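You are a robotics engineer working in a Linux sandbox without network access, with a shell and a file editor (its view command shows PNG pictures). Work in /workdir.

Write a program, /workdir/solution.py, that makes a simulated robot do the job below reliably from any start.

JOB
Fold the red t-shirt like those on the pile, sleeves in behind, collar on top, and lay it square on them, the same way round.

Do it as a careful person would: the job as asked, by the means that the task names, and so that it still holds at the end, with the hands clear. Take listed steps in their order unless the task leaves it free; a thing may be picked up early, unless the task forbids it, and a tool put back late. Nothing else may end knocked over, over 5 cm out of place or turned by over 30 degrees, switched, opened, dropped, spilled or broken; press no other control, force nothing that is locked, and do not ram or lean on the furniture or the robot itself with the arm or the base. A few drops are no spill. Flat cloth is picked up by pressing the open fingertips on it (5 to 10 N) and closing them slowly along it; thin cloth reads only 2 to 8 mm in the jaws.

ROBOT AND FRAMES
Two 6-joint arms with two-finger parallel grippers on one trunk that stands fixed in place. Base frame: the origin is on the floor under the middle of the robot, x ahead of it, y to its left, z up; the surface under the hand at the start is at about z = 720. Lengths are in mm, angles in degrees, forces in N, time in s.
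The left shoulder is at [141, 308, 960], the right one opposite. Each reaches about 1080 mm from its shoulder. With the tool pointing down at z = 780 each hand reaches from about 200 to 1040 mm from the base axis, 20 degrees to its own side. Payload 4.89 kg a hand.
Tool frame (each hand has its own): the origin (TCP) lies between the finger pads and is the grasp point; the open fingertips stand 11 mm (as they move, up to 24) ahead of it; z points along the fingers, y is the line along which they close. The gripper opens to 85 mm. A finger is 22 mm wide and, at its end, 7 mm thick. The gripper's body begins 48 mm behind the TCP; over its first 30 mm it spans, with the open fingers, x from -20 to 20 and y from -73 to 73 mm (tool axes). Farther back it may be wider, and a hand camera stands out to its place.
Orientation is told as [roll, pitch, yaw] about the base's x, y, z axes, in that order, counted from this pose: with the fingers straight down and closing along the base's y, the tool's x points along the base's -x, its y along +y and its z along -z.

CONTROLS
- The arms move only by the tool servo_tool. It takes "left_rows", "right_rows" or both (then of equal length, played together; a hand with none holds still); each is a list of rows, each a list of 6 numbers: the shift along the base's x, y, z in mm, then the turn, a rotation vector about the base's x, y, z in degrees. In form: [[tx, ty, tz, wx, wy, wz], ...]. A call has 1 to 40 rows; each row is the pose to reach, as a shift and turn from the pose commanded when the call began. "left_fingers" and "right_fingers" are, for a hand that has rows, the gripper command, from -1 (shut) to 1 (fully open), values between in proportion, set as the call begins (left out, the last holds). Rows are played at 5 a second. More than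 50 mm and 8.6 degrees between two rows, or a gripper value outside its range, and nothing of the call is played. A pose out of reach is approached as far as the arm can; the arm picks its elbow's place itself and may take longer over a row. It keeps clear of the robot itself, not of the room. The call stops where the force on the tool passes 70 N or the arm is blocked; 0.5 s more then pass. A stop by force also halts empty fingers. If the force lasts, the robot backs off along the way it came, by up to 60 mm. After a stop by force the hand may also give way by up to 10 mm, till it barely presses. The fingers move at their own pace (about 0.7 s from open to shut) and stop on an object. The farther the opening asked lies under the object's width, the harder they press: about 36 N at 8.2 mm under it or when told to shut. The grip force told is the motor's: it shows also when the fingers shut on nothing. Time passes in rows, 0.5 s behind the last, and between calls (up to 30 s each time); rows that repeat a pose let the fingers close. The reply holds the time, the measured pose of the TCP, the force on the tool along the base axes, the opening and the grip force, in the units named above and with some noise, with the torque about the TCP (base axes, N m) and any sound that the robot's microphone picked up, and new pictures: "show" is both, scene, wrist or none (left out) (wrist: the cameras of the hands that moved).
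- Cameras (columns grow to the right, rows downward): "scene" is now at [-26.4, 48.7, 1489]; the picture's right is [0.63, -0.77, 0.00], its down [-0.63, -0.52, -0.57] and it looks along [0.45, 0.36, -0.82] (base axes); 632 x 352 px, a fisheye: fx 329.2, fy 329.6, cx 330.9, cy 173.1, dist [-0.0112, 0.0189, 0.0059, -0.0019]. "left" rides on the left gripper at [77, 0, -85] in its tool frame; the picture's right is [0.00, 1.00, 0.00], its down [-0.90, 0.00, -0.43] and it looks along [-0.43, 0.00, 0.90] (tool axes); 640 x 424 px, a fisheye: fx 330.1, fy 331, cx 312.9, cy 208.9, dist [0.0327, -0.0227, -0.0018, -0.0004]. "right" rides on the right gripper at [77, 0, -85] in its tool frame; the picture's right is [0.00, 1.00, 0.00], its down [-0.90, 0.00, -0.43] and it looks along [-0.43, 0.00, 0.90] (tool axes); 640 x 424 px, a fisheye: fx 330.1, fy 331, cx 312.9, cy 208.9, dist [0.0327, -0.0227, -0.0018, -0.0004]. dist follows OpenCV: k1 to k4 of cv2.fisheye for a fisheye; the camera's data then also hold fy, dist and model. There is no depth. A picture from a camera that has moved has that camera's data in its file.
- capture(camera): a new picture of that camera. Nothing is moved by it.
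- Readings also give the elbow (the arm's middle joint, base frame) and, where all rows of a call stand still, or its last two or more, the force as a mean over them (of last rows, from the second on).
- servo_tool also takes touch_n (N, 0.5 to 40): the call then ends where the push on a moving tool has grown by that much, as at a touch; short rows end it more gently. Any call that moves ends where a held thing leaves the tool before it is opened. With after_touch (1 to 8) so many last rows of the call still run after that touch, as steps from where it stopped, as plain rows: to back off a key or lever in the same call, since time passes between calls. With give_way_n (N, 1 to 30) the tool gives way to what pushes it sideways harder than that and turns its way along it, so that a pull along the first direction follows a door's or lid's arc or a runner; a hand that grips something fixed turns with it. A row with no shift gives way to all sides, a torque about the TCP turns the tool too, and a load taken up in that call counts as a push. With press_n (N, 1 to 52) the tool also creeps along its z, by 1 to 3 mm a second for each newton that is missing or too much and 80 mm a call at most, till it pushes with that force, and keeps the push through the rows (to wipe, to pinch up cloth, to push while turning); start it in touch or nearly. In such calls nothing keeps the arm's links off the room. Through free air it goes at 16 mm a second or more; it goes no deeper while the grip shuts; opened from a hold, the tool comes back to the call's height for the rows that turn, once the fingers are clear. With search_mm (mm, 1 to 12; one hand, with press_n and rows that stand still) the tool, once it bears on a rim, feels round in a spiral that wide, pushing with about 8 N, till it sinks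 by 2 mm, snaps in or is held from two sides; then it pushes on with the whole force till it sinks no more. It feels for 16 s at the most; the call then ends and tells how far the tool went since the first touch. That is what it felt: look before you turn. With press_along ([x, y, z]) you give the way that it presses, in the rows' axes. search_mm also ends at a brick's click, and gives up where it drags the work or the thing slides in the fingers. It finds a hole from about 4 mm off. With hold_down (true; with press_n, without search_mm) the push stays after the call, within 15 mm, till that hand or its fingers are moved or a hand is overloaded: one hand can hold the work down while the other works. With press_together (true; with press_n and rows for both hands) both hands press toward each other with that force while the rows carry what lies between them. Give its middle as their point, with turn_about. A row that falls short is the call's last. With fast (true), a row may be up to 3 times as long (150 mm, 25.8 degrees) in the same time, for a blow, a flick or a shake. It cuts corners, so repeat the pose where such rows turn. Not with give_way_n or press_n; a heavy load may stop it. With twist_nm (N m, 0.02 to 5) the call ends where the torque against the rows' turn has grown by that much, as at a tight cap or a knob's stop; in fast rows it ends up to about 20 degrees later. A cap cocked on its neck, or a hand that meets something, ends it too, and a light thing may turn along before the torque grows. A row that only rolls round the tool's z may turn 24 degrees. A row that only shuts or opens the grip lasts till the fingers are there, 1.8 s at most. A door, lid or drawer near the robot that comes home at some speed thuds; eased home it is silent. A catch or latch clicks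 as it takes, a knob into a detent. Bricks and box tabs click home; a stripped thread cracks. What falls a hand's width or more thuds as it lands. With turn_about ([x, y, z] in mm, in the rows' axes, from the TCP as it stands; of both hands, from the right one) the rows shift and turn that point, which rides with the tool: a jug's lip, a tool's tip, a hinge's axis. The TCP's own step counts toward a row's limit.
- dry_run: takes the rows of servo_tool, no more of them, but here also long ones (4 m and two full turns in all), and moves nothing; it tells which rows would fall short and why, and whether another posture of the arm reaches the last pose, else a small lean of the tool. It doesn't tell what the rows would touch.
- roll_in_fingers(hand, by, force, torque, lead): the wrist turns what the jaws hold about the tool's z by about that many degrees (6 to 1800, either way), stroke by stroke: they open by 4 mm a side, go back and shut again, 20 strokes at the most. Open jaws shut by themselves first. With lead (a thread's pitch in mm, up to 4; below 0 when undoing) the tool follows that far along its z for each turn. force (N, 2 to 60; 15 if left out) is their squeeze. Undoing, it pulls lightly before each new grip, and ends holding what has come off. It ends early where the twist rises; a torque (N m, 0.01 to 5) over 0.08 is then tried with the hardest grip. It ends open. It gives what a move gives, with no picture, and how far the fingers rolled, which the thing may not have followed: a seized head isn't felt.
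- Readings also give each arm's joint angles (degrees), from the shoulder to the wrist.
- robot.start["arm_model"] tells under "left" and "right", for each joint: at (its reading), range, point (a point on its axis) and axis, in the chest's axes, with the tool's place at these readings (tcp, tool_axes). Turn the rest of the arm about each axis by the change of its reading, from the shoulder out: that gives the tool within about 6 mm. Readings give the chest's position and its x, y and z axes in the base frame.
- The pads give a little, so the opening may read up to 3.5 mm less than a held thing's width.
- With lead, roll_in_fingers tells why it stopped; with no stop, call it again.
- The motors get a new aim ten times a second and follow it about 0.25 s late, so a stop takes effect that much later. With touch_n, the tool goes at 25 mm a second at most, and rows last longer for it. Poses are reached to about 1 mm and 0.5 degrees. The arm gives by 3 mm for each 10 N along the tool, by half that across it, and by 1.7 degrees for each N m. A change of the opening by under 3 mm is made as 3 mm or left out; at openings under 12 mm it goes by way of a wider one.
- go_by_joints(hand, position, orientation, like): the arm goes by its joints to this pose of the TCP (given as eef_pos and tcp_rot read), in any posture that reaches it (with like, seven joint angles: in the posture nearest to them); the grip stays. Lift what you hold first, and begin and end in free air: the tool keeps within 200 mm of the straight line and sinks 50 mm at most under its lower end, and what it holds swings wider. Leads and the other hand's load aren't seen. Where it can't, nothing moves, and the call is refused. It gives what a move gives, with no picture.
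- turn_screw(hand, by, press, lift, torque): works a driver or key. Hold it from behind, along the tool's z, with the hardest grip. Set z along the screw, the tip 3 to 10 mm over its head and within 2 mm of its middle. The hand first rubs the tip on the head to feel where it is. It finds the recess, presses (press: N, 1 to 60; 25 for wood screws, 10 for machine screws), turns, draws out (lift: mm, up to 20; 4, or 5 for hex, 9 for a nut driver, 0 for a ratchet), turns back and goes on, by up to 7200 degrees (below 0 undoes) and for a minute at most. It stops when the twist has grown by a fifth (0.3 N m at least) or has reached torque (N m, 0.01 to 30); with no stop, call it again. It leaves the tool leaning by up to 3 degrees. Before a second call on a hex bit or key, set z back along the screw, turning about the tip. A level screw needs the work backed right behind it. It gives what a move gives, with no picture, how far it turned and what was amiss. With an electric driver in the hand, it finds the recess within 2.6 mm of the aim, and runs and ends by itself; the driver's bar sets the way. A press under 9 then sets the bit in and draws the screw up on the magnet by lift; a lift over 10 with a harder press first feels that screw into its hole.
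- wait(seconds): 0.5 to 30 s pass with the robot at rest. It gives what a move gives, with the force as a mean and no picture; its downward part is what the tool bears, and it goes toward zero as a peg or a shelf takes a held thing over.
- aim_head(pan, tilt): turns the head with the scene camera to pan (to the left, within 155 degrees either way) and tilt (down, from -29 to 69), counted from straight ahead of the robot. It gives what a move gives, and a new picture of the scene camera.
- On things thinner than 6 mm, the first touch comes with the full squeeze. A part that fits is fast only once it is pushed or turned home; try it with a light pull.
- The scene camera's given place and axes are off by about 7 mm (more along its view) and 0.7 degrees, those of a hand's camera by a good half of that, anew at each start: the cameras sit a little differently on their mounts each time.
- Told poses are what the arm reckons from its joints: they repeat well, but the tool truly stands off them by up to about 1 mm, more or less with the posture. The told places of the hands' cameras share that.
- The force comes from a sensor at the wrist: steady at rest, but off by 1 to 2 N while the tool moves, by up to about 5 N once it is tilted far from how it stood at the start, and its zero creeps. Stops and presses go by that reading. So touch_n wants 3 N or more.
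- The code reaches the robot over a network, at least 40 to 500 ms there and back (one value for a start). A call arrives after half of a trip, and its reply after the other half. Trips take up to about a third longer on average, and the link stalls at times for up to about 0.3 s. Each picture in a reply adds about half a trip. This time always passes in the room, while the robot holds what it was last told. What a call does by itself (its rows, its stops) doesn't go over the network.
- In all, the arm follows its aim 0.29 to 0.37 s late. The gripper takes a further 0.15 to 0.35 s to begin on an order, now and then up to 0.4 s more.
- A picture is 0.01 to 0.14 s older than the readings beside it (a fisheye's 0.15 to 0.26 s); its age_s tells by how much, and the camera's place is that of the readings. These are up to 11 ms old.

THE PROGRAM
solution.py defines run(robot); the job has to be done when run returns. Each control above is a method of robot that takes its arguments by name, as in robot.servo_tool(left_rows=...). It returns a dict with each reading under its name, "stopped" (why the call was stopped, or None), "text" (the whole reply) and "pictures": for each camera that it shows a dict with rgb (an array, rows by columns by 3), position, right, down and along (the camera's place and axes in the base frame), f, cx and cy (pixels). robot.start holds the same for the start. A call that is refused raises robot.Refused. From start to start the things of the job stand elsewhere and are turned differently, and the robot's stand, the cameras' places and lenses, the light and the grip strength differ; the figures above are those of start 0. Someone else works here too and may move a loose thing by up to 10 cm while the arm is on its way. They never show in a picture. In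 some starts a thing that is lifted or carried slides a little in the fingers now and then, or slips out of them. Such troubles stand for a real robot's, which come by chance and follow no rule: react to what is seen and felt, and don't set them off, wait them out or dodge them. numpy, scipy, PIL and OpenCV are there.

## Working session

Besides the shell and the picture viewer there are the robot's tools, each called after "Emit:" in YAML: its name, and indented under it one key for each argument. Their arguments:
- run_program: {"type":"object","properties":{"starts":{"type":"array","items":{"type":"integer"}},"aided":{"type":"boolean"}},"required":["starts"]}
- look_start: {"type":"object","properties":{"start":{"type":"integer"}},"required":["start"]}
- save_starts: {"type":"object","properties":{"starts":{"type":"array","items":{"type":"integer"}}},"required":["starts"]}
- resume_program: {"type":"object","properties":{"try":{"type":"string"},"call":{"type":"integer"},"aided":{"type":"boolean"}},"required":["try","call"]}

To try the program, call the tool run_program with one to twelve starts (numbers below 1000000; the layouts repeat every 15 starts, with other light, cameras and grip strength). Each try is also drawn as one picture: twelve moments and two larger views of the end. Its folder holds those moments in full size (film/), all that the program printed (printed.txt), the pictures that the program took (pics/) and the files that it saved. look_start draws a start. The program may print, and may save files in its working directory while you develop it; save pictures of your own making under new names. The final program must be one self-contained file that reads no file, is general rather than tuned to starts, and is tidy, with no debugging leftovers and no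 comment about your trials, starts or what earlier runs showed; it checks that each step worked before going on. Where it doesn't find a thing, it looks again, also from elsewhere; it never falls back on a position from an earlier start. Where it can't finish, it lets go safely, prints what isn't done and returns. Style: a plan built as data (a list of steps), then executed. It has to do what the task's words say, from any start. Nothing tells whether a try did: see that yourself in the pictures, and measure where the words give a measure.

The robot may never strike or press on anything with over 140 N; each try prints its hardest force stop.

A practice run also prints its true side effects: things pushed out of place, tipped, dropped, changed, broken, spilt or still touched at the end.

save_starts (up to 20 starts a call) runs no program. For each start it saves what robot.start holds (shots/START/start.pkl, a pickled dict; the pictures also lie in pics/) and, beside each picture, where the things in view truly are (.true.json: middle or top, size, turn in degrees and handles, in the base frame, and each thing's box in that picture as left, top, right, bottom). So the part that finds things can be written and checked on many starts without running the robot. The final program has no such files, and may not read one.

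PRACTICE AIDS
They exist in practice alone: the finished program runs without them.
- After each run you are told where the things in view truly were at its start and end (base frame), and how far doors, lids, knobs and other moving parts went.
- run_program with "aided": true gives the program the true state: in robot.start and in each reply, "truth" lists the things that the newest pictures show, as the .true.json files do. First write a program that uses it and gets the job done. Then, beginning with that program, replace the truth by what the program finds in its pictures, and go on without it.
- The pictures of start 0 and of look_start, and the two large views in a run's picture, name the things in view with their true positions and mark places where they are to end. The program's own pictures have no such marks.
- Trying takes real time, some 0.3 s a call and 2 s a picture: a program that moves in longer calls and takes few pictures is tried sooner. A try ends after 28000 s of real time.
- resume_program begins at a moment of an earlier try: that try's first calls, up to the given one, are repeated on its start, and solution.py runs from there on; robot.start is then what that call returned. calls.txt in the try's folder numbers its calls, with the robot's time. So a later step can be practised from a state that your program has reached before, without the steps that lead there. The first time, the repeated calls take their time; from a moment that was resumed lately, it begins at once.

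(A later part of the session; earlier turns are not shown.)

```bash
cd /workdir && cat src/50_eyes* src/60_handling*
```

```text
# ---------------------------------------------------------------- looking

class Shirt:
    """The red shirt as a view from above shows it."""

    def __init__(self, view):
        colours, self.view = view.colours, view
        red = largest_patch(colours.red)
        if red.sum() * view.cell ** 2 < 8000:
            raise Trouble("the red shirt is not in sight")
        pale = (colours.saturation < 0.24) | (abs(colours.hue - 45) < 20)
        printed = pale & hull_of(red) & (colours.value > 0.9 * np.median(colours.value[red]))
        printed = ndimage.binary_opening(printed, iterations=2)
        self.mask = ndimage.binary_fill_holes(largest_patch(red | ndimage.binary_dilation(printed)))
        self.points, self.outline = view.points(self.mask), view.outline(self.mask)
        self.area = len(self.points) * view.cell ** 2
        self.print_area = (printed & self.mask).sum() * view.cell ** 2
        self.middle = (self.points.min(0) + self.points.max(0)) / 2

    def depth(self, places):
        """How far inside the outline these places lie; below zero outside it."""
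        inside, outside = (ndimage.distance_transform_edt(mask) for mask in (self.mask, ~self.mask))
        return self.view.sample(inside - outside, places) * self.view.cell

    def inside(self, tip, by=18.0):
        """A place just inside a tip of the outline, and the way that the tip points."""
        out = unit(tip - self.points[norm(self.points - tip) < 45].mean(0))
        return tip - by * out, out

    def bulk(self, tip):
        """Which share of the ground round a tip is covered: little where a thin corner sticks out."""
        return np.sum(norm(self.points - tip) < 55) * self.view.cell ** 2 / (np.pi * 55 ** 2)

    def tips(self):
        """The corners of the outline. First come thin ones with a straight flank, as a sleeve or the hem has."""
        outline = self.outline
        return outline.ring[sorted(outline.corners, key=lambda i: self.bulk(outline.ring[i]) - 0.0015 * outline.straight_from(i))]


class Eyes:
    """Takes pictures with the hands' cameras and finds things in them."""

    def __init__(self, hands):
        self.hands, self.room = hands, hands.room
        start = hands.reading["pictures"]
        self.mount = {hand: (start[hand]["position"] - hands.at[hand][:3]) @ tool_axes(hands.at[hand])
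                      for hand in HANDS}
        self.first_pictures = [Picture(start[name], hands.at.get(name)) for name in (*HANDS, "scene")]
        self.error = {hand: np.zeros(2) for hand in HANDS}
        self.asides = itertools.cycle((0.0, -20.0, 20.0))

    def picture(self, hand):
        at = self.hands.at[hand]
        picture = Picture(self.hands.robot.capture(camera=hand)["pictures"][hand], at, self.hands.opening(hand))
        picture.origin[:2] -= self.error[hand] @ [heading(at[3]), heading(at[3] + 90)]
        return picture

    def pose_with_camera_at(self, hand, xy, z, yaw, lean=(0.0, 0.0)):
        p = pose(xy, z, yaw, lean)
        p[:2] -= (tool_axes(p) @ self.mount[hand])[:2]
        return p

    def within_reach(self, hand, xy, reach=560.0):
        base = self.hands.arms[hand].base[:2]
        return base + unit(xy - base) * np.clip(norm(xy - base), 300, reach)

    def look_pose(self, hand, target, forward, aside=0.0, z=LOOK_Z):
        """A pose that has the target in the middle of the part of the picture that the fingers leave free."""
        height = z + 85 - TABLE
        camera = self.within_reach(hand, target - 0.2 * height * forward + aside * left_of(forward),
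                                   560 + 0.8 * (LOOK_Z - z))
        slant = unit(target - camera) * np.degrees(np.arctan2(norm(target - camera), height))
        p = self.pose_with_camera_at(hand, camera, z, bearing(forward), slant - 17 * forward)
        return self.hands.arms[hand].leaning_to_reach(p)

    def look(self, target):
        """A picture of a place from either hand; the one from more nearly above comes first."""
        forward = unit(target)
        options = [{hand: self.look_pose(hand, target, forward, apart * self.hands.arms[hand].side) for hand in HANDS}
                   for apart in (120, 160, 210, 280, 360)]
        goals = max(options, key=lambda option: min(self.room.for_hands(option), 5))
        self.hands.travel(goals, grips=dict.fromkeys(HANDS, OPEN))
        return sorted(map(self.picture, HANDS), key=lambda picture: norm(picture.origin[:2] - target))

    def look_closely(self, target):
        """One picture from nearer by, with the other hand out of the way."""
        hand = min(HANDS, key=lambda hand: norm(self.hands.arms[hand].base[:2] - target))
        forward = unit(target - self.hands.arms[hand].base[:2])
        self.hands.travel({hand: self.look_pose(hand, target, forward, z=1130.0)}, grips=dict.fromkeys(HANDS, OPEN))
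        return self.picture(hand)

    def look_round(self):
        """Pictures of the whole work surface, from elsewhere than the last time."""
        pictures, aside = [], next(self.asides)
        for back, turn in ((0, 0), (35, 0), (0, -45)):
            goals = {hand: self.room.rest_pose(hand, aside) for hand in HANDS}
            for hand, goal in goals.items():
                goal[2:] += [-2 * back, turn * self.hands.arms[hand].side, *(-back * heading(goal[3]))]
            self.hands.travel(goals, grips=dict.fromkeys(HANDS, OPEN))
            pictures += map(self.picture, HANDS)
        return pictures

    def spot_shirt(self, pictures):
        """Roughly where the shirt is: the largest red patch on or against the mat. With none, where to search."""
        view = TopView(pictures, self.room.middle, 900, TABLE, 4.0)
        near_mat = ndimage.distance_transform_edt(~largest_patch(view.colours.mat, 2)) * view.cell < 150
        points = view.points(largest_patch(view.colours.red & near_mat))
        return points.mean(0) if len(points) * view.cell ** 2 > 3000 else self.room.middle

    def shirt(self, near, z=TABLE + 4):
        """The whole shirt from above. Looks again if it isn't where expected or is cut off."""
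        for _ in range(4):
            pictures = self.look(near)
            try:
                shirt = Shirt(TopView(pictures, near, 480, z, 2.0))
            except Trouble:
                near = self.spot_shirt(pictures + self.look_round())
                continue
            if norm(shirt.middle - near) > 90:
                near = shirt.middle
                continue
            cut = shirt.view.cut_off(shirt.mask)
            if len(cut):
                shirt = Shirt(TopView(pictures + self.look((cut.mean(0) + near) / 2), shirt.middle, 480, z, 2.0))
            return shirt
        raise Trouble("the red shirt is not in sight")

    def has_moved(self, shirt, hand):
        """Whether the shirt under a hand no longer lies as it was seen."""
        view = TopView([self.picture(hand)], self.hands.at[hand][:2], 130, shirt.view.z, 3.0)
        depth = shirt.depth(view.grid)
        changed = view.colours.mat & (depth > 20) | view.colours.red & (depth < -50) & (self.room.on_mat(view.grid) > 30)
        return changed.sum() * view.cell ** 2 > 1500

    def mat(self, pictures):
        """The rectangle that most pictures show as mat."""
        votes = 0
        for picture in pictures:
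            view = TopView([picture], self.room.middle, 1000, TABLE, 4.0)
            counts = view.seen & (norm(view.grid - picture.origin[:2]) < 850) & (view.grid[..., 0] > PLATE_FRONT - 20)
            votes = votes + counts * np.where(view.colours.mat, 1.0, -0.7)
        patch = largest_patch(votes > 0, 4)
        if patch.sum() * view.cell ** 2 < 3e5:
            raise Trouble("the mat is not in sight")
        return Rectangle.fitted(view.outline(patch).ring)

    def top_of_pile(self, pictures, near, half, z, cell):
        """The view, and the patch of it that the uppermost folded shirt fills."""
        view = TopView(pictures, near, half, z, cell)
        dyed = view.colours.dyed & (self.room.mat.distance(view.grid) < 15)
        patch = largest_patch(dyed, int(16 / cell))
        if patch.sum() * cell ** 2 < 8000:
            raise Trouble("the pile is not in sight")
        alike = abs(wrap(view.colours.hue - np.median(view.colours.hue[patch]))) < 30
        return view, ndimage.binary_fill_holes(largest_patch(dyed & alike, 2))

    def spot_pile(self, pictures):
        view, patch = self.top_of_pile(pictures, self.room.middle, 800, TABLE + 35, 4.0)
        return view.points(patch).mean(0)

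    def pile(self, near):
        """The uppermost folded shirt, with its collar to the front and with its rounded edges, which lie in shade."""
        for _ in range(4):
            picture = self.look_closely(near)
            try:
                view, patch = self.top_of_pile([picture], near, 320, self.room.pile_top - 6, 1.5)
            except Trouble:
                near = self.spot_pile(self.look_round())
                continue
            ring = view.outline(patch).ring
            if not len(view.cut_off(patch)) and norm(ring.mean(0) - near) < 60:
                shape = folded_shape(ring)
                return Rectangle(shape.origin, shape.forward, *(shape.size + 12))
            near = ring.mean(0)
        raise Trouble("the pile is not wholly in sight")

    def calibrate(self, hand, landmark):
        """Find by how much a camera misplaces things: turned about itself, it has to see the shirt stay put."""
        camera = self.within_reach(hand, landmark - 170 * unit(landmark - self.hands.arms[hand].base[:2]), 580)
        yaws = bearing(landmark - camera) + np.array([-45.0, 45.0])
        views = []
        for yaw in yaws:
            self.hands.travel({hand: self.pose_with_camera_at(hand, camera, LOOK_Z, yaw)})
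            views.append(TopView([self.picture(hand)], landmark, 300, TABLE, 1.5))
        first, second = (view.colours.red.astype(np.float32) for view in views)
        inner = np.s_[16:-16, 16:-16]
        both = ndimage.binary_erosion(views[0].seen & views[1].seen, np.ones((33, 33))).astype(np.float32)
        misfit = cv2.matchTemplate(first, second[inner], cv2.TM_SQDIFF, mask=both[inner])
        if misfit.min() < 0.05 * (second * both).sum() - 100:
            shift = 1.5 * (np.array(np.unravel_index(misfit.argmin(), misfit.shape)) - 16)
            turns = [np.array([heading(yaw), heading(yaw + 90)]).T for yaw in yaws]
            self.error[hand] += np.linalg.solve(turns[0] - turns[1], shift)



# ---------------------------------------------------------------- handling cloth

def fold_track(line, height, back, drag, resting):
    """The fingertips' track for a fold on the mat: up till the flap hangs free, then down over the flap.

    `line` stands on the fold and faces the part that is to end on top. The fold comes to lie `drag` behind it.
    """
    rise, fall = np.linspace(0, 1, 4), np.linspace(0, 1, 7)
    return pose(line.at(np.r_[back * rise, back - (back + drag) * fall]),
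                TABLE + np.r_[height * rise, height + (resting - height) * fall],
                bearing(line.forward) + 90, np.outer(np.r_[0 * rise, fall], line.forward))


def lift_track(line, goal, floor):
    """The fingertips' track that lifts the shirt by its cross fold, on this line, and drapes it over a rectangle."""
    rise, cross, fall = np.linspace(0, 1, 4), np.r_[np.linspace(0, 1, 6)[1:], 1, 1], np.linspace(0, 1, 10)
    rim, hang = goal.size[0] / 2, goal.size[0] - 25
    yaw, turn = bearing(line.forward) + 90, wrap(bearing(goal.forward) - bearing(line.forward))
    lifted, over = line.at(190), goal.at(rim + 40)
    return np.vstack([pose(line.at(190 * rise), TABLE + (hang + 28) * rise, yaw),
                      pose(lifted + np.outer(cross, over - lifted), max(floor + 20, TABLE + 32) + hang, yaw + turn * cross),
                      pose(goal.at(rim + 40 - (2 * rim + 13) * fall), floor + hang + 10 - (hang - 12) * fall, yaw + turn,
                           np.outer(fall, goal.forward))])


class Haul:
    """A way onto the pile for a folded shirt that one hand draws by its side, near the cross fold.

    The shirt follows as a trailer does. Its axle is led along a curve, which `slack` shapes. Sharp bends would pleat it.
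    """

    HITCH, AXLE = 55.0, 150.0

    def __init__(self, packet, room, side, slack):
        self.room, self.side = room, side
        hitch = np.array([-self.HITCH, side * (packet.size[1] / 2 - 22)])
        axle, self.slant = hitch - self.AXLE * unit(hitch), bearing(-hitch)
        first, last = packet.at(*axle)[..., None, :], room.pile.at(*axle - (2, 12 * side))
        leaving, arriving = (heading(bearing(frame.forward) + self.slant)[..., None, :] for frame in (packet, room.pile))
        self.length = norm(last - first)
        second, third = first - slack[0] * self.length[..., None] * leaving, last + slack[1] * self.length[..., None] * arriving
        s = np.linspace(0, 1, 17)[:, None]
        curve = (1 - s) ** 3 * first + 3 * s * (1 - s) ** 2 * second + 3 * s ** 2 * (1 - s) * third + s ** 3 * last
        self.behind = -unit((1 - s) ** 2 * (second - first) + 2 * s * (1 - s) * (third - second) + s ** 2 * (last - third))
        self.line = curve - self.AXLE * self.behind
        bends = np.radians(abs(wrap(np.diff(bearing(self.behind))))) / norm(np.diff(curve, axis=-2))
        steering = np.degrees(np.arctan(self.AXLE * bends.max(-1)))
        frames = Frame(self.line, heading(bearing(self.behind) - self.slant))
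        cloth = np.min([room.on_mat(frames.at(*corner)) for corner in packet.local_corners() - hitch], (0, -1))
        self.merit = np.minimum(cloth + 10, 0) - steering - 0.01 * self.length[..., 0]

    @classmethod
    def all_from(cls, packet, room):
        return [cls(packet, room, side, slack) for side in (1, -1) for slack in itertools.product((0.2, 0.35, 0.5), repeat=2)]

    def track(self):
        """Low over the mat, high enough over the pile's edge, and down again. It begins with the outer finger on the mat."""
        top, sideways = self.room.pile_top, -self.side * left_of(heading(bearing(self.behind) - self.slant))
        to_go = np.r_[np.cumsum(norm(np.diff(self.line, axis=0))[::-1])[::-1], 0]
        height = np.minimum(np.interp(self.room.pile.distance(self.line), (30, 130), (top + 50, TABLE + 32)),
                            np.interp(to_go, (0, 30, 150), (top + 22, top + 25, top + 50)))
        lean = np.vstack([0.55 * sideways[0], 0.9 * self.behind[1:-1], 0.8 * sideways[-1]])
        return pose(self.line, np.r_[TABLE + 8, height[1:]], np.unwrap(bearing(self.behind), period=360) - self.slant, lean)


class Handling:
    """Pinches cloth up, drapes it and lets go of it."""

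    TILT = 28.0

    def __init__(self, hands, eyes):
        self.hands, self.eyes, self.room, self.arms = hands, eyes, hands.room, hands.arms
        self.taken = {}

    def either_way(self, hand, path):
        """A path as it is for the two ways round that a hand can hold the same thing."""
        azimuth = self.arms[hand].azimuth(path[0, :2])
        nearer = azimuth + wrap(path[0, 3] - azimuth, 180)
        return [path + [0, 0, 0, yaw - path[0, 3], 0, 0] for yaw in (nearer, nearer - np.copysign(180, nearer - azimuth))]

    def shares(self, *paths):
        """Every way to give each path to a hand, as (merit, room, paths by hand); the best comes first."""
        options = []
        for hands in itertools.permutations(HANDS, len(paths)):
            for ways in itertools.product(*map(self.either_way, hands, paths)):
                given, awkward = {}, 0.0
                for hand, way in zip(hands, ways):
                    arm = self.arms[hand]
                    given[hand] = arm.leaning_to_reach(way)
                    extra_lean = norm(given[hand][:, 4:] - way[:, 4:])
                    awkward += (0.03 * abs(way[0, 3] - arm.azimuth(way[0, :2])) + 0.002 * norm(way[0, :2] - arm.base[:2])
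                                + 1.5 * extra_lean[0] + 0.2 * extra_lean.max())
                room = self.room.for_hands(given).min()
                options.append((min(room, 35) + 2 * min(room - 8, 0) - awkward, room, given))
        return sorted(options, key=lambda option: -option[0])

    def hover(self, poses, opening):
        """Bring the open fingers over these poses."""
        if any(abs(self.room.pile.distance(p[:2])) < opening / 2 + 8 for p in poses.values()):
            raise NoRoom("the fingers would straddle the pile's edge")
        self.hands.travel({hand: raised(p, self.room.floor(p[:2]) + fingertip_reach(opening) + 70) for hand, p in poses.items()},
                          grips=dict.fromkeys(poses, opening))

    def pinch(self, poses, shirt, opening):
        """From above these poses, press the open fingertips on the cloth and shut them."""
        hands, lowest = self.hands, TABLE + fingertip_reach(opening)
        if any(self.eyes.has_moved(shirt, hand) for hand in poses):
            raise Missed("the shirt has been moved")
        hands.move({hand: [raised(p, hands.at[hand][2] - 46)] for hand, p in poses.items()})
        for hand, p in poses.items():
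            hands.move({hand: [raised(p, lowest - 4)]}, speed=25, touch_n=6)
        self.taken = {hand: raised(hands.at[hand], max(hands.at[hand][2], lowest + 3)) for hand in poses}
        if not hands.move({hand: [p] for hand, p in self.taken.items()}, grips=dict.fromkeys(poses, 0.0)):
            hands.grip(dict.fromkeys(poses, 0.0))
        if min(map(hands.opening, poses)) < 1.0:
            raise Missed("the fingers shut on nothing")

    def carry(self, paths, speed, **options):
        if not self.hands.move(paths, speed, **options) or min(map(self.hands.opening, paths)) < 0.5:
            raise Trouble("a move with the shirt was stopped, or the shirt slipped")

    def let_go(self, direction, opening):
        """Open the fingers and brush them out over the edge that they held, which flattens it."""
        paths = {}
        for hand in self.taken:
            at = self.hands.at[hand]
            out = at + np.r_[40 * direction, 0, 0, 0, 0]
            paths[hand] = [at] * 4 + [*self.arms[hand].leaning_to_reach([out, raised(out, out[2] + 90)])]
        self.taken = {}
        if not self.hands.move(paths, speed=160, grips=dict.fromkeys(paths, opening)):
            self.put_down()

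    def put_down(self):
        """After a mishap: lower what the hands hold to where they took it, let go and rise."""
        hands = self.hands
        if any(norm(hands.at[hand][:3] - p[:3]) > 20 for hand, p in self.taken.items()):
            hands.move({hand: [raised(hands.at[hand], max(hands.at[hand][2], HOVER_Z)), raised(p, HOVER_Z + 50), raised(p, p[2] + 40)]
                        for hand, p in self.taken.items()}, speed=160)
        self.taken = {}
        for hand in HANDS:
            at = hands.at[hand]
            hands.move({hand: [at] * 5 + [raised(at, max(at[2], HOVER_Z + 50))]}, speed=160, grips={hand: 50.0})

    def lay_out(self, shirt, grip, yaw):
        """Lift the shirt by one place and draw it out on the mat. Gives a frame there that faces along it."""
        room = self.room
        end, angle = room.places()
        way = heading(angle)
        cloth = np.min([room.for_cloth(end - back * way) - wide
                        for back, wide in ((0, 60), (150, 120), (300, 140), (450, 120), (580, 50))], 0)
        end, angle, way, cloth = (part[cloth > min(cloth.max() - 30, -10)] for part in (end, angle, way, cloth))
        both = np.min([room.for_two([end, end - 470 * way], z).max(0) for z in (TABLE + 24, HOVER_Z + 100)], 0)
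        best = None
        for hand, arm in self.arms.items():
            last = pose(end, TABLE + 32, arm.azimuth(end) + wrap(angle - arm.azimuth(end), 180))
            high = arm.leaning_to_reach(pose(end - 540 * way, TABLE + 540, last[:, 3]))
            rooms = np.min([cloth, both, room.for_hands({hand: last}), room.for_hands({hand: high}) + 30], 0)
            for (first,) in self.either_way(hand, pose([grip], TABLE + 24, yaw)):
                first = arm.leaning_to_reach(first)
                score = (np.minimum(rooms, 40) + 2 * min(room.for_hands({hand: first}) - 10, 0) - 0.02 * norm(high[:, :2] - grip)
                         - 0.03 * abs(last[:, 3] - first[3]) - 0.1 * norm(high[:, 4:]) - 2 * norm(first[4:]) - 12 * abs(way[:, 0]))
                i = np.argmax(score)
                if best is None or score[i] > best[0]:
                    best = score[i], hand, first, high[i], last[i], way[i]
        _, hand, first, high, last, way = best
        if room.for_hands({hand: first}) < -10:
            raise NoRoom("no hand gets at this place")
        self.hover({hand: first}, 45)
        self.pinch({hand: first}, shirt, 45)
        low = last + np.r_[-70 * way, 18, 0, 0, 0]
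        down = self.arms[hand].leaning_to_reach(high + np.outer(np.linspace(0, 1, 5)[1:], low - high))
        up = self.hands.swing(hand, raised(self.hands.at[hand], 900), high, 0)
        self.carry({hand: np.vstack([up, high, high, down, last])}, 240)
        self.let_go(way, 45)
        return Frame(last[:2], -way)

    def spread(self, shirt, grips, span, drop, flip, wanted):
        """Lift the shirt by two places, pull it taut between them and draw it out on the mat.

        `span` is about how far apart they will be and `drop` how far the shirt hangs. `flip` is what turning it
        over is worth, and `wanted` rates frames on the held edge that face along it. Gives the frame chosen.
        """
        options = [(merit, Pair(self.arms, {hand: path[0] for hand, path in given.items()}))
                   for merit, room, given in self.shares(*[pose([xy], TABLE + 24, yaw) for xy, yaw in grips]) if room > -3][:4]
        landings = [(merit, pair, *self.landing(pair, shirt, span, drop, flip, wanted)) for merit, pair in options]
        if not any(np.isfinite(landing[2]) for landing in landings):
            raise NoRoom("the hands have no room to lift the shirt by both places")
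        _, pair, _, frame, angle = max(landings, key=lambda landing: landing[0] / 2 + landing[2])
        hands, run, top = self.hands, drop + 70, TABLE + drop + 60
        self.hover(pair.first, 40)
        self.pinch(pair.first, shirt, 40)
        self.carry(pair.lifted(frame.at(run), top, angle, np.linspace(0, 1, 5)), 240)
        pull = heading(angle) * max(span + 60 - pair.gap, 30) / 2
        hands.move({hand: [hands.at[hand] + np.r_[arm.side * pull, 0, 0, 0, 0]] for hand, arm in self.arms.items()},
                   speed=50, touch_n=3.5)
        width = norm(tips_of(hands.at["left"]) - tips_of(hands.at["right"])) - 16
        self.carry(pair.at(frame.at(np.r_[np.linspace(run, 60, 5), 0]), np.r_[np.linspace(top, TABLE + 50, 5), TABLE + 30], angle, width), 220)
        self.let_go(-frame.forward, 45)
        return frame

    def landing(self, pair, shirt, span, drop, flip, wanted):
        """Where best to draw out the shirt that this pair of hands holds: a score, the frame and the hands' line."""
        room, run, top = self.room, drop + 70, TABLE + drop + 60
        lying = np.copysign(1, dot(shirt.points.mean(0) - pair.middle, heading(pair.angle - 90)))
        end, angle = room.places()
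        end, angle = end[abs(angle - 90) < 100], angle[abs(angle - 90) < 100]
        flipped = np.repeat([False, True], len(end))
        end, angle = np.tile(end, (2, 1)), np.tile(angle, 2)
        frame = Frame(end, heading(angle - 90 * lying + 180 * flipped))
        cloth = np.min([room.for_cloth(frame.at(back, wide * side)) for side in (-1, 0, 1) for back, wide
                        in ((-35, span / 2), (drop / 3, 200), (drop * 0.7, 250), (drop, 200), (run, 130))], 0)
        keep = (cloth > min(cloth.max() - 30, -15)) & np.isfinite(np.where(flipped, flip, 0))
        frame, angle, cloth, flipped = Frame(end[keep], frame.forward[keep]), angle[keep], cloth[keep], flipped[keep]
        low, high = pair.at(frame.at(-40), TABLE + 24, angle, span), pair.at(frame.at(run), top, angle, span)
        passed = [pair.lifted(frame.at(run), top, angle, share) for share in (0.0, 0.25, 0.5, 0.75, 1.0)]
        passed += [high, pair.at(frame.at(run / 2), (TABLE + top) / 2, angle, span), pair.at(frame.at(-40), TABLE + 120, angle, span)]
        clear = np.min([room.for_hands(low), *(room.for_hands(poses) + 5 for poses in passed)], 0)
        score = (np.minimum(np.minimum(cloth, clear + 20), 40) + 2 * np.minimum(clear - 10, 0) + wanted(frame) + np.where(flipped, flip, 0)
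                 - 0.03 * abs(angle - 90) - 0.02 * abs(angle - pair.angle) - 0.01 * norm(frame.at(run) - pair.middle))
        for hand in HANDS:
            lean = norm(high[hand][:, 4:])
            score -= 0.1 * lean + 0.4 * np.maximum(lean - 25, 0) + 2 * norm(low[hand][:, 4:])
        i = np.argmax(np.where(clear > -12, score, -np.inf))
        return score[i] if clear[i] > -12 else -np.inf, Frame(frame.origin[i], frame.forward[i]), angle[i]

    def ways_along(self, track, offsets):
        """The hands' paths for holding a ridge at these offsets along it, with their room; the best come first.

        The track's lean is a share of TILT. Where the hands need room they tilt less, lean apart or lean to one side.
        """
        along, lifted = heading(track[:, 3]), np.arange(len(track))[:, None] > 0
        aside = along * np.interp(np.arange(len(track)), (0, len(track) / 2), (0, 1))[:, None]
        options = []
        for sway in (0, 12, -12, 24, -24):
            for share, parted in itertools.product((1.0, 0.5, 0.0), (0, 8, 16) if len(offsets) > 1 else (0,)):
                lean = np.where(lifted, share, 1) * self.TILT * track[:, 4:] + sway * aside
                merit, room, given = self.shares(*(with_tips_at(track[:, :2] + offset * along, track[:, 2], track[:, 3],
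                                                                lean - parted * np.sign(offset) * along * lifted)
                                                   for offset in offsets))[0]
                options.append((merit + 12 * share - parted - abs(sway) / 2, room, given))
            if not -120 < max(room for _, room, _ in options) < 5:
                break
        return [option[1:] for option in sorted(options, key=lambda option: -option[0])]

    def follow(self, shirt, track, offsets, opening):
        """Pinch up a ridge at these offsets along it, take it along a track and let go of it."""
        leaving = -unit(track[-1, 4:])
        track = np.vstack([track, track[-1] + np.r_[40 * leaving, 0, 0, 0, 0]])
        for room, given in self.ways_along(track, offsets)[:4]:
            if room > -15:
                first = {hand: path[0] for hand, path in given.items()}
                self.hover(first, opening)
                if self.hands.can_follow(given):
                    self.pinch(first, shirt, opening)
                    self.carry({hand: path[1:-1] for hand, path in given.items()}, 135, spin=35)
                    return self.let_go(leaving, 30)
        raise NoRoom("the hands have no room for this fold")

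    def feel_height(self, xy, above):
        """The height at which shut fingertips meet something as they come down on a place."""
        (hand, (p,)), = self.shares(with_tips_at([xy], above, bearing(xy)))[0][2].items()
        self.hands.travel({hand: p}, grips={hand: 0.0})
        touched = not self.hands.move({hand: [p - [0, 0, above - TABLE - 10, 0, 0, 0]]}, speed=9, touch_n=3.5)
        height = tips_of(self.hands.at[hand])[2]
        self.hands.move({hand: [p]})
        if not touched:
            raise Trouble("the pile is not where it was seen")
        return height + 1


class Pair:
    """Two hands that hold the cloth and move as one."""

    def __init__(self, arms, first):
        self.arms, self.first = arms, first
        between = first["left"][:2] - first["right"][:2]
        self.middle, self.gap, self.angle = first["right"][:2] + between / 2, norm(between), 90 + wrap(bearing(between) - 90)

    def at(self, middle, z, angle, width):
        return {hand: arm.leaning_to_reach(pose(middle + arm.side * width / 2 * heading(angle), z, self.first[hand][3] + angle - self.angle))
                for hand, arm in self.arms.items()}

    def lifted(self, middle, z, angle, share):
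        """The poses at some share of the way from where the cloth was taken up to this place."""
        return self.at(self.middle + (middle - self.middle) * np.asarray(share)[..., None], np.interp(share, (0, 0.7), (HOVER_Z, z)),
                       self.angle + (angle - self.angle) * share, self.gap - 10)
```

```bash
cd /workdir && cat src/70_job*
```

```text
# ---------------------------------------------------------------- the job

class Job:
    """The steps of the job. Each ends with a look at the shirt, and raises Trouble if it didn't work."""

    MOVES = 22           # at most this many moves go into spreading the shirt out
    SIZE_SLACK = 25.0    # how far a neat shirt's size and edges may be off the pile's
    STICKING_OUT = 15.0

    def __init__(self, robot):
        self.hands = Hands(robot)
        self.room, self.eyes = self.hands.room, Eyes(self.hands)
        self.handling, self.pattern = Handling(self.hands, self.eyes), Pattern()
        self.shirt = None    # as last seen
        self.frame = None    # from the middle of its hem to its collar, once it lies flat
        self.laid = None     # on the part that was last held, facing the rest
        self.moves = []
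        self.chance = np.random.default_rng(0)

    def look(self, near=None, z=TABLE + 5):
        self.shirt = self.eyes.shirt(self.shirt.middle if near is None else near, z)

    def look_again(self):
        """After a mishap: see where the shirt is now, and keep its frame with it."""
        before = self.shirt
        if before is not None:
            self.look(z=before.view.z)
        if self.frame is not None:
            self.frame = Frame(self.frame.origin + self.shirt.middle - before.middle, self.frame.forward)

    # Finding things

    def survey(self):
        hands, eyes, room = self.hands, self.eyes, self.room
        room.middle = eyes.spot_shirt(eyes.first_pictures)
        hands.move({hand: [hands.arms[hand].leaning_to_reach(raised(hands.at[hand], 1150))] for hand in HANDS})
        pictures = eyes.look_round()
        room.set_mat(eyes.mat(pictures))
        near, pile = eyes.spot_shirt(pictures), eyes.spot_pile(pictures)
        room.pile_top = self.handling.feel_height(pile, TABLE + 110)
        for hand in HANDS:
            eyes.calibrate(hand, near)
        room.pile = eyes.pile(pile)
        self.look(near)

    # Spreading the shirt out

    def spread_out(self):
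        """Handle the shirt till it lies flat and face up, where and how it can be folded."""
        self.moves.append(None)
        while (choice := self.next_move()) is not None:
            if sum(move is not None for move in self.moves) >= self.MOVES:
                raise Trouble("the shirt does not come to lie flat")
            self.moves.append(choice[0])
            try:
                self.laid = choice[0](*choice[1:])
            except Trouble:
                self.moves.append(None)
                self.handling.put_down()
                self.look()
            else:
                self.look(self.laid.at(200))

    def next_move(self):
        """The move that gets most out of how the shirt lies, with its arguments; None if it is ready to be folded."""
        shirt, outline, moves = self.shirt, self.shirt.outline, self.moves
        if shirt.depth(self.room.pile.origin[None])[0] > 0:
            return (self.take_off_pile,)
        body, hem_score = self.pattern.find_hem(outline)
        self.frame = self.flat_frame(body) if hem_score > 0.7 else None
        face_up, hem_holds = shirt.print_area > 1000, moves[-4:].count(self.hold_by_hem)
        if self.frame is not None and face_up and moves[-1] == self.hold_by_hem:
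            if hem_holds > 1 or self.fold_room(self.frame) > -5:
                return None
        if moves[-4:].count(None) < 2:
            if self.frame is not None and not face_up:
                return self.hold_by_sleeves, self.frame, True
            if (self.frame is not None or hem_score > 0.8) and hem_holds < 3:
                return self.hold_by_hem, body
            top, sleeve_score, side = self.pattern.find_sleeve(outline)
            sleeve, opposite = (top.at(*Pattern.TIP * (1, s)) for s in (side, -side))
            missing = norm(outline.nearest_corner(opposite) - opposite)
            shows = sleeve_score > 0.85 and missing < 130 or sleeve_score > 0.7 and missing < 60 and hem_score < 0.6
            if shows and moves[-3:].count(self.hold_by_sleeves) < 2:
                return self.hold_by_sleeves, top, not face_up
            if moves[-1] == self.draw_out:
                head = outline.farthest(-self.laid.forward)
                tail = outline.ring[np.argmax(norm(outline.ring - head))]
                if norm(tail - head) > 440:
                    return self.hold_by_ends, head, tail
                if moves[-3:].count(self.draw_out) < 3:
                    return self.draw_out, tail
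            elif sleeve_score > 0.76:
                return self.draw_out, outline.nearest_corner(sleeve)
            elif moves[-1] == self.hold_by_ends and moves.count(self.hold_by_ends) % 3:
                return self.draw_out, outline.farthest(self.laid.forward)
        tips = shirt.tips()[:3 if self.draw_out in moves else 1]
        return self.draw_out, tips[self.chance.integers(len(tips))]

    def neck(self, frame):
        """The middle of the neck near where this frame has it, or None if the outline doesn't show it there."""
        outline, chosen = self.shirt.outline, self.pattern.chosen
        frame = self.pattern.refit(outline, frame, chosen(("neck", "shoulder")))
        return frame.at(*Pattern.NAPE) if self.pattern.agreement(outline, frame, chosen(("neck",))) > 0.7 else None

    def flat_frame(self, body):
        """The frame from hem to collar, or None if the shirt doesn't lie flat between them."""
        nape = self.neck(body)
        if nape is None or (abs(body.local(nape) - Pattern.NAPE) > (22, 25)).any() or self.shirt.area < 118000:
            return None
        return Frame(body.origin, unit(nape - body.origin))

    def off_course(self, forward):
        """By how much the collar points away from the way that is best for the move onto the pile."""
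        return abs(wrap(bearing(forward) - np.clip(bearing(self.room.pile.forward), -20, 20)))

    def fold_room(self, frame):
        """The least room that the hands have in any fold of a shirt that lies flat in this frame."""
        low, high, room = TABLE + 24, TABLE + 190, self.room
        folds = [np.minimum.reduce([room.for_two([frame.at(15, across * side), frame.at(384, across * side)], z)
                                    for across, z in ((120, low), (-60, high))]) for side in (1, -1)]
        folds.append(room.for_lift([(frame, 200, low), (frame, 390, high + 60)]))
        return np.min(np.max(folds, 1), 0)

    def handiness(self, frame):
        """Rates a flat shirt's frame, from 0 down: by the room for its folds and by its way round."""
        room = self.fold_room(frame)
        return 0.4 * np.minimum(room - 25, 0) + 2 * np.minimum(room, 0) - np.clip(0.4 * (self.off_course(frame.forward) - 15), 0, 35)

    def hem_room(self, frame):
        return self.room.for_two([frame.at(0, side * Pattern.HEM[1]) for side in (1, -1)], TABLE + 24)

    def whim(self, frame):
        """A liking for some direction, which grows with the moves made, so that the same moves don't repeat for ever."""
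        return min(4 * max(len(self.moves) - 7, 0), 30) * dot(frame.forward, heading(137.5 * len(self.moves)))

    def draw_out(self, tip):
        grip, out = self.shirt.inside(tip, 20)
        return self.handling.lay_out(self.shirt, grip, bearing(out))

    def take_off_pile(self):
        pile = self.room.pile
        places = pile.at(*np.array([(60, 40), (60, -40), (0, 0)]).T)
        laid = self.handling.lay_out(self.shirt, places[np.argmax(self.shirt.depth(places) > 0)], bearing(pile.forward))
        self.room.pile = self.eyes.pile(pile.origin)
        return laid

    def hold_by_ends(self, *tips):
        """The ends of a shirt drawn out long are a sleeve and the opposite corner of the hem. This bares the other sleeve."""
        grips = [(grip, bearing(out)) for grip, out in map(self.shirt.inside, tips)]
        return self.handling.spread(self.shirt, grips, 470, 350, 0, lambda laid: np.minimum(self.room.for_two(
            [laid.at(150, 220), laid.at(150, -220)], HOVER_Z).max(0) - 50, 0) + self.whim(laid))

    def hold_by_sleeves(self, frame, flip):
        """This lays the body flat and bares both corners of the hem."""
        tips = [self.shirt.outline.nearest_corner(frame.at(*Pattern.TIP * (1, side))) for side in (1, -1)]
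        grips = [(grip, bearing(out) + 90) for grip, out in map(self.shirt.inside, tips)]

        def wanted(laid):
            body = Frame(laid.at(330), -laid.forward)
            return np.minimum(self.hem_room(body).max(0) - 30, 0) - 0.2 * np.maximum(self.off_course(body.forward) - 45, 0) + self.whim(laid)

        return self.handling.spread(self.shirt, grips, 440, 350, 100 if flip else -100, wanted)

    def hold_by_hem(self, frame):
        """This lays the shoulders and the collar flat as well."""
        grips = []
        for side in (1, -1):
            out = unit(frame.at(-1, side) - frame.origin)
            grips.append((self.shirt.outline.nearest(frame.at(0, side * Pattern.HEM[1]) + 25 * out) - 18 * out, bearing(out)))
        return self.handling.spread(self.shirt, grips, 290, 440, -np.inf, lambda laid: self.handiness(laid) + self.whim(laid))

    # Folding

    def fold_side(self, side, drag):
        """Fold one side with its sleeve in behind."""
        frame, half = self.frame, self.room.pile.size[1] / 2 - 4
        length = frame.local(self.shirt.outline.ring)[:, 0].max()
        low, high = frame.at(15, side * (half - 1)), frame.at(length - 44, side * (half - 3))
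        line = Frame((low + high) / 2, -side * left_of(unit(high - low)))
        self.handling.follow(self.shirt, fold_track(line, 170, 162, drag, 12), np.array([0.5, -0.5]) * norm(high - low), 40)
        self.look()

        outline = self.shirt.outline
        edge, sticking_out = outline.edge(frame, -line.forward, ((25, -400), (length - 70, 400)))
        frame = Frame(edge.at(-half), -side * left_of(edge.forward))
        hem, _ = outline.edge(frame, -frame.forward, ((-300, -half), (-100, half)))
        self.frame = Frame(frame.at(frame.local(hem.origin)[0]), frame.forward)
        nape = self.neck(self.frame)
        if sticking_out > self.STICKING_OUT or nape is None or abs(self.frame.local(nape)[1]) > 22:
            raise Trouble("the side is not folded straight")

    def folded(self, forward):
        """The rectangle round the folded shirt, with this way to the front."""
        ring = self.shirt.outline.ring
        shape = Rectangle.fitted(ring).facing(forward).reaching(ring)
        if shape.distance(ring).max() > self.STICKING_OUT:
            raise Trouble("something sticks out of the folded shirt")
        return shape

    def stack(self):
        """Fold the lower half in behind and lay the shirt on the pile, by way of the mat if both hands don't get there."""
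        room = self.room
        room.pile = self.eyes.pile(room.pile.origin)
        for _ in range(4):
            shape = self.folded(self.frame.forward)
            if abs(shape.size[1] - room.pile.size[1]) > self.SIZE_SLACK:
                raise Trouble("the shirt is not as wide as the pile")
            if self.lift(shape, room.pile, room.pile_top) or self.haul(shape):
                return self.look(room.pile.origin, room.pile_top + 14)
            self.stop_over(shape)
        raise NoRoom("the hands don't get the shirt onto the pile")

    def cross_fold(self, shape):
        """The line on which to take up a shirt that is, or is to be, folded in half."""
        return Frame(shape.at(max(shape.size[0] / 2 - self.room.pile.size[0], 22 - shape.size[0] / 2)), shape.forward)

    def lift(self, shape, goal, floor):
        """Lift the shirt by its cross fold with both hands and drape it over a rectangle. Tells whether there was room."""
        offset = max(shape.size[1] / 2 - 24, 64)
        try:
            self.handling.follow(self.shirt, lift_track(self.cross_fold(shape), goal, floor), (offset, -offset), 56)
        except NoRoom:
            return False
        return True

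    def lift_room(self, line, goal, floor):
        rim, high = goal.size[0] / 2, floor + goal.size[0] + 20
        room = self.room.for_lift([(line, 0, TABLE + 24), (line, 190, high), (goal, rim + 40, high), (goal, -rim - 10, floor + 46)])
        return np.where(dot(line.forward, goal.forward) > -0.4, room.max(0), -100)

    def haul(self, shape):
        """Draw a wholly folded shirt onto the pile with one hand. Tells whether there was a gentle way."""
        if shape.size[0] < 1.3 * self.room.pile.size[0]:
            for way in sorted(Haul.all_from(shape, self.room), key=lambda way: -way.merit)[:4]:
                if way.merit > -55:
                    with contextlib.suppress(NoRoom):
                        self.handling.follow(self.shirt, way.track(), (0.0,), 70)
                        return True
        return False

    def stop_over(self, shape):
        """Lay the shirt, folded in half, where on the mat it has the best way on to the pile."""
        room, pile = self.room, self.room.pile
        xy, angle = room.places()
        places = Rectangle(xy, heading(angle), *pile.size)
        free = np.min([room.for_cloth(places.at(*corner)) for corner in places.local_corners()], 0) > 25
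        free &= places.forward @ shape.forward > -0.4
        places = Rectangle(xy[free], places.forward[free], *pile.size)
        line = self.cross_fold(shape)
        there = self.lift_room(Frame(line.origin[None], line.forward[None]), places, TABLE)
        onward = np.max([np.minimum(self.lift_room(self.cross_fold(places), Rectangle(pile.origin[None], pile.forward[None], *pile.size), room.pile_top) - 10, 0) * 3,
                         *(way.merit for way in Haul.all_from(places, room))], 0)
        score = np.maximum(onward, -60) - 0.1 * self.off_course(places.forward) + 0.3 * np.minimum(there - 25, 0) + 2 * np.minimum(there, 0)
        for i in np.argsort(-score)[[0, 1, 3, 7, 15, 30]]:
            goal = Rectangle(places.origin[i], places.forward[i], *pile.size)
            if self.lift(shape, goal, TABLE):
                self.frame = Frame(goal.origin, goal.forward)
                return self.look(goal.origin, TABLE + 14)
        raise NoRoom("the hands have no room to fold the shirt in half")

    def inspect(self):
        pile, shirt = self.room.pile, self.shirt
        packet = self.folded(pile.forward)
        edges = abs(pile.local(packet.corners()) - pile.local(pile.corners()))
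        if max(abs(packet.size - pile.size).max(), edges.max()) > self.SIZE_SLACK:
            raise Trouble("the shirt does not lie square on the pile")
        if shirt.print_area < 1000:
            raise Trouble("the front of the shirt is not on top")


# ---------------------------------------------------------------- the plan

Step = collections.namedtuple("Step", "name action arguments again_from")
ATTEMPTS = 5


def plan(job):
    """The steps in their order. A step that fails names the one from which the work is taken up again."""
    return [
        Step("find the mat, the pile and the shirt", job.survey, (), 0),
        Step("spread the shirt out, face up", job.spread_out, (), 1),
        Step("fold its left side in behind", job.fold_side, (1, 25), 1),
        Step("fold its right side in behind", job.fold_side, (-1, 0), 1),
        Step("fold it in half and lay it on the pile", job.stack, (), 1),
        Step("see that it lies neatly", job.inspect, (), 1),
    ]


def carry_out(job, steps, index=0):
    """Do the steps. Gives those that are not done."""
    failures, upset = 0, False
    while index < len(steps) and failures < ATTEMPTS:
        step = steps[index]
        try:
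            if upset:
                job.look_again()
            step.action(*step.arguments)
            index, upset = index + 1, False
        except (Trouble, job.hands.robot.Refused) as trouble:
            print(f"Could not {step.name}: {trouble}.")
            job.handling.put_down()
            index = index if isinstance(trouble, Missed) else step.again_from
            failures, upset = failures + 1, True
    return steps[index:]


def run(robot):
    job = Job(robot)
    left = carry_out(job, plan(job))
    print("Not done: " + "; ".join(step.name for step in left) + "." if left else "The folded shirt lies on the pile.")
```

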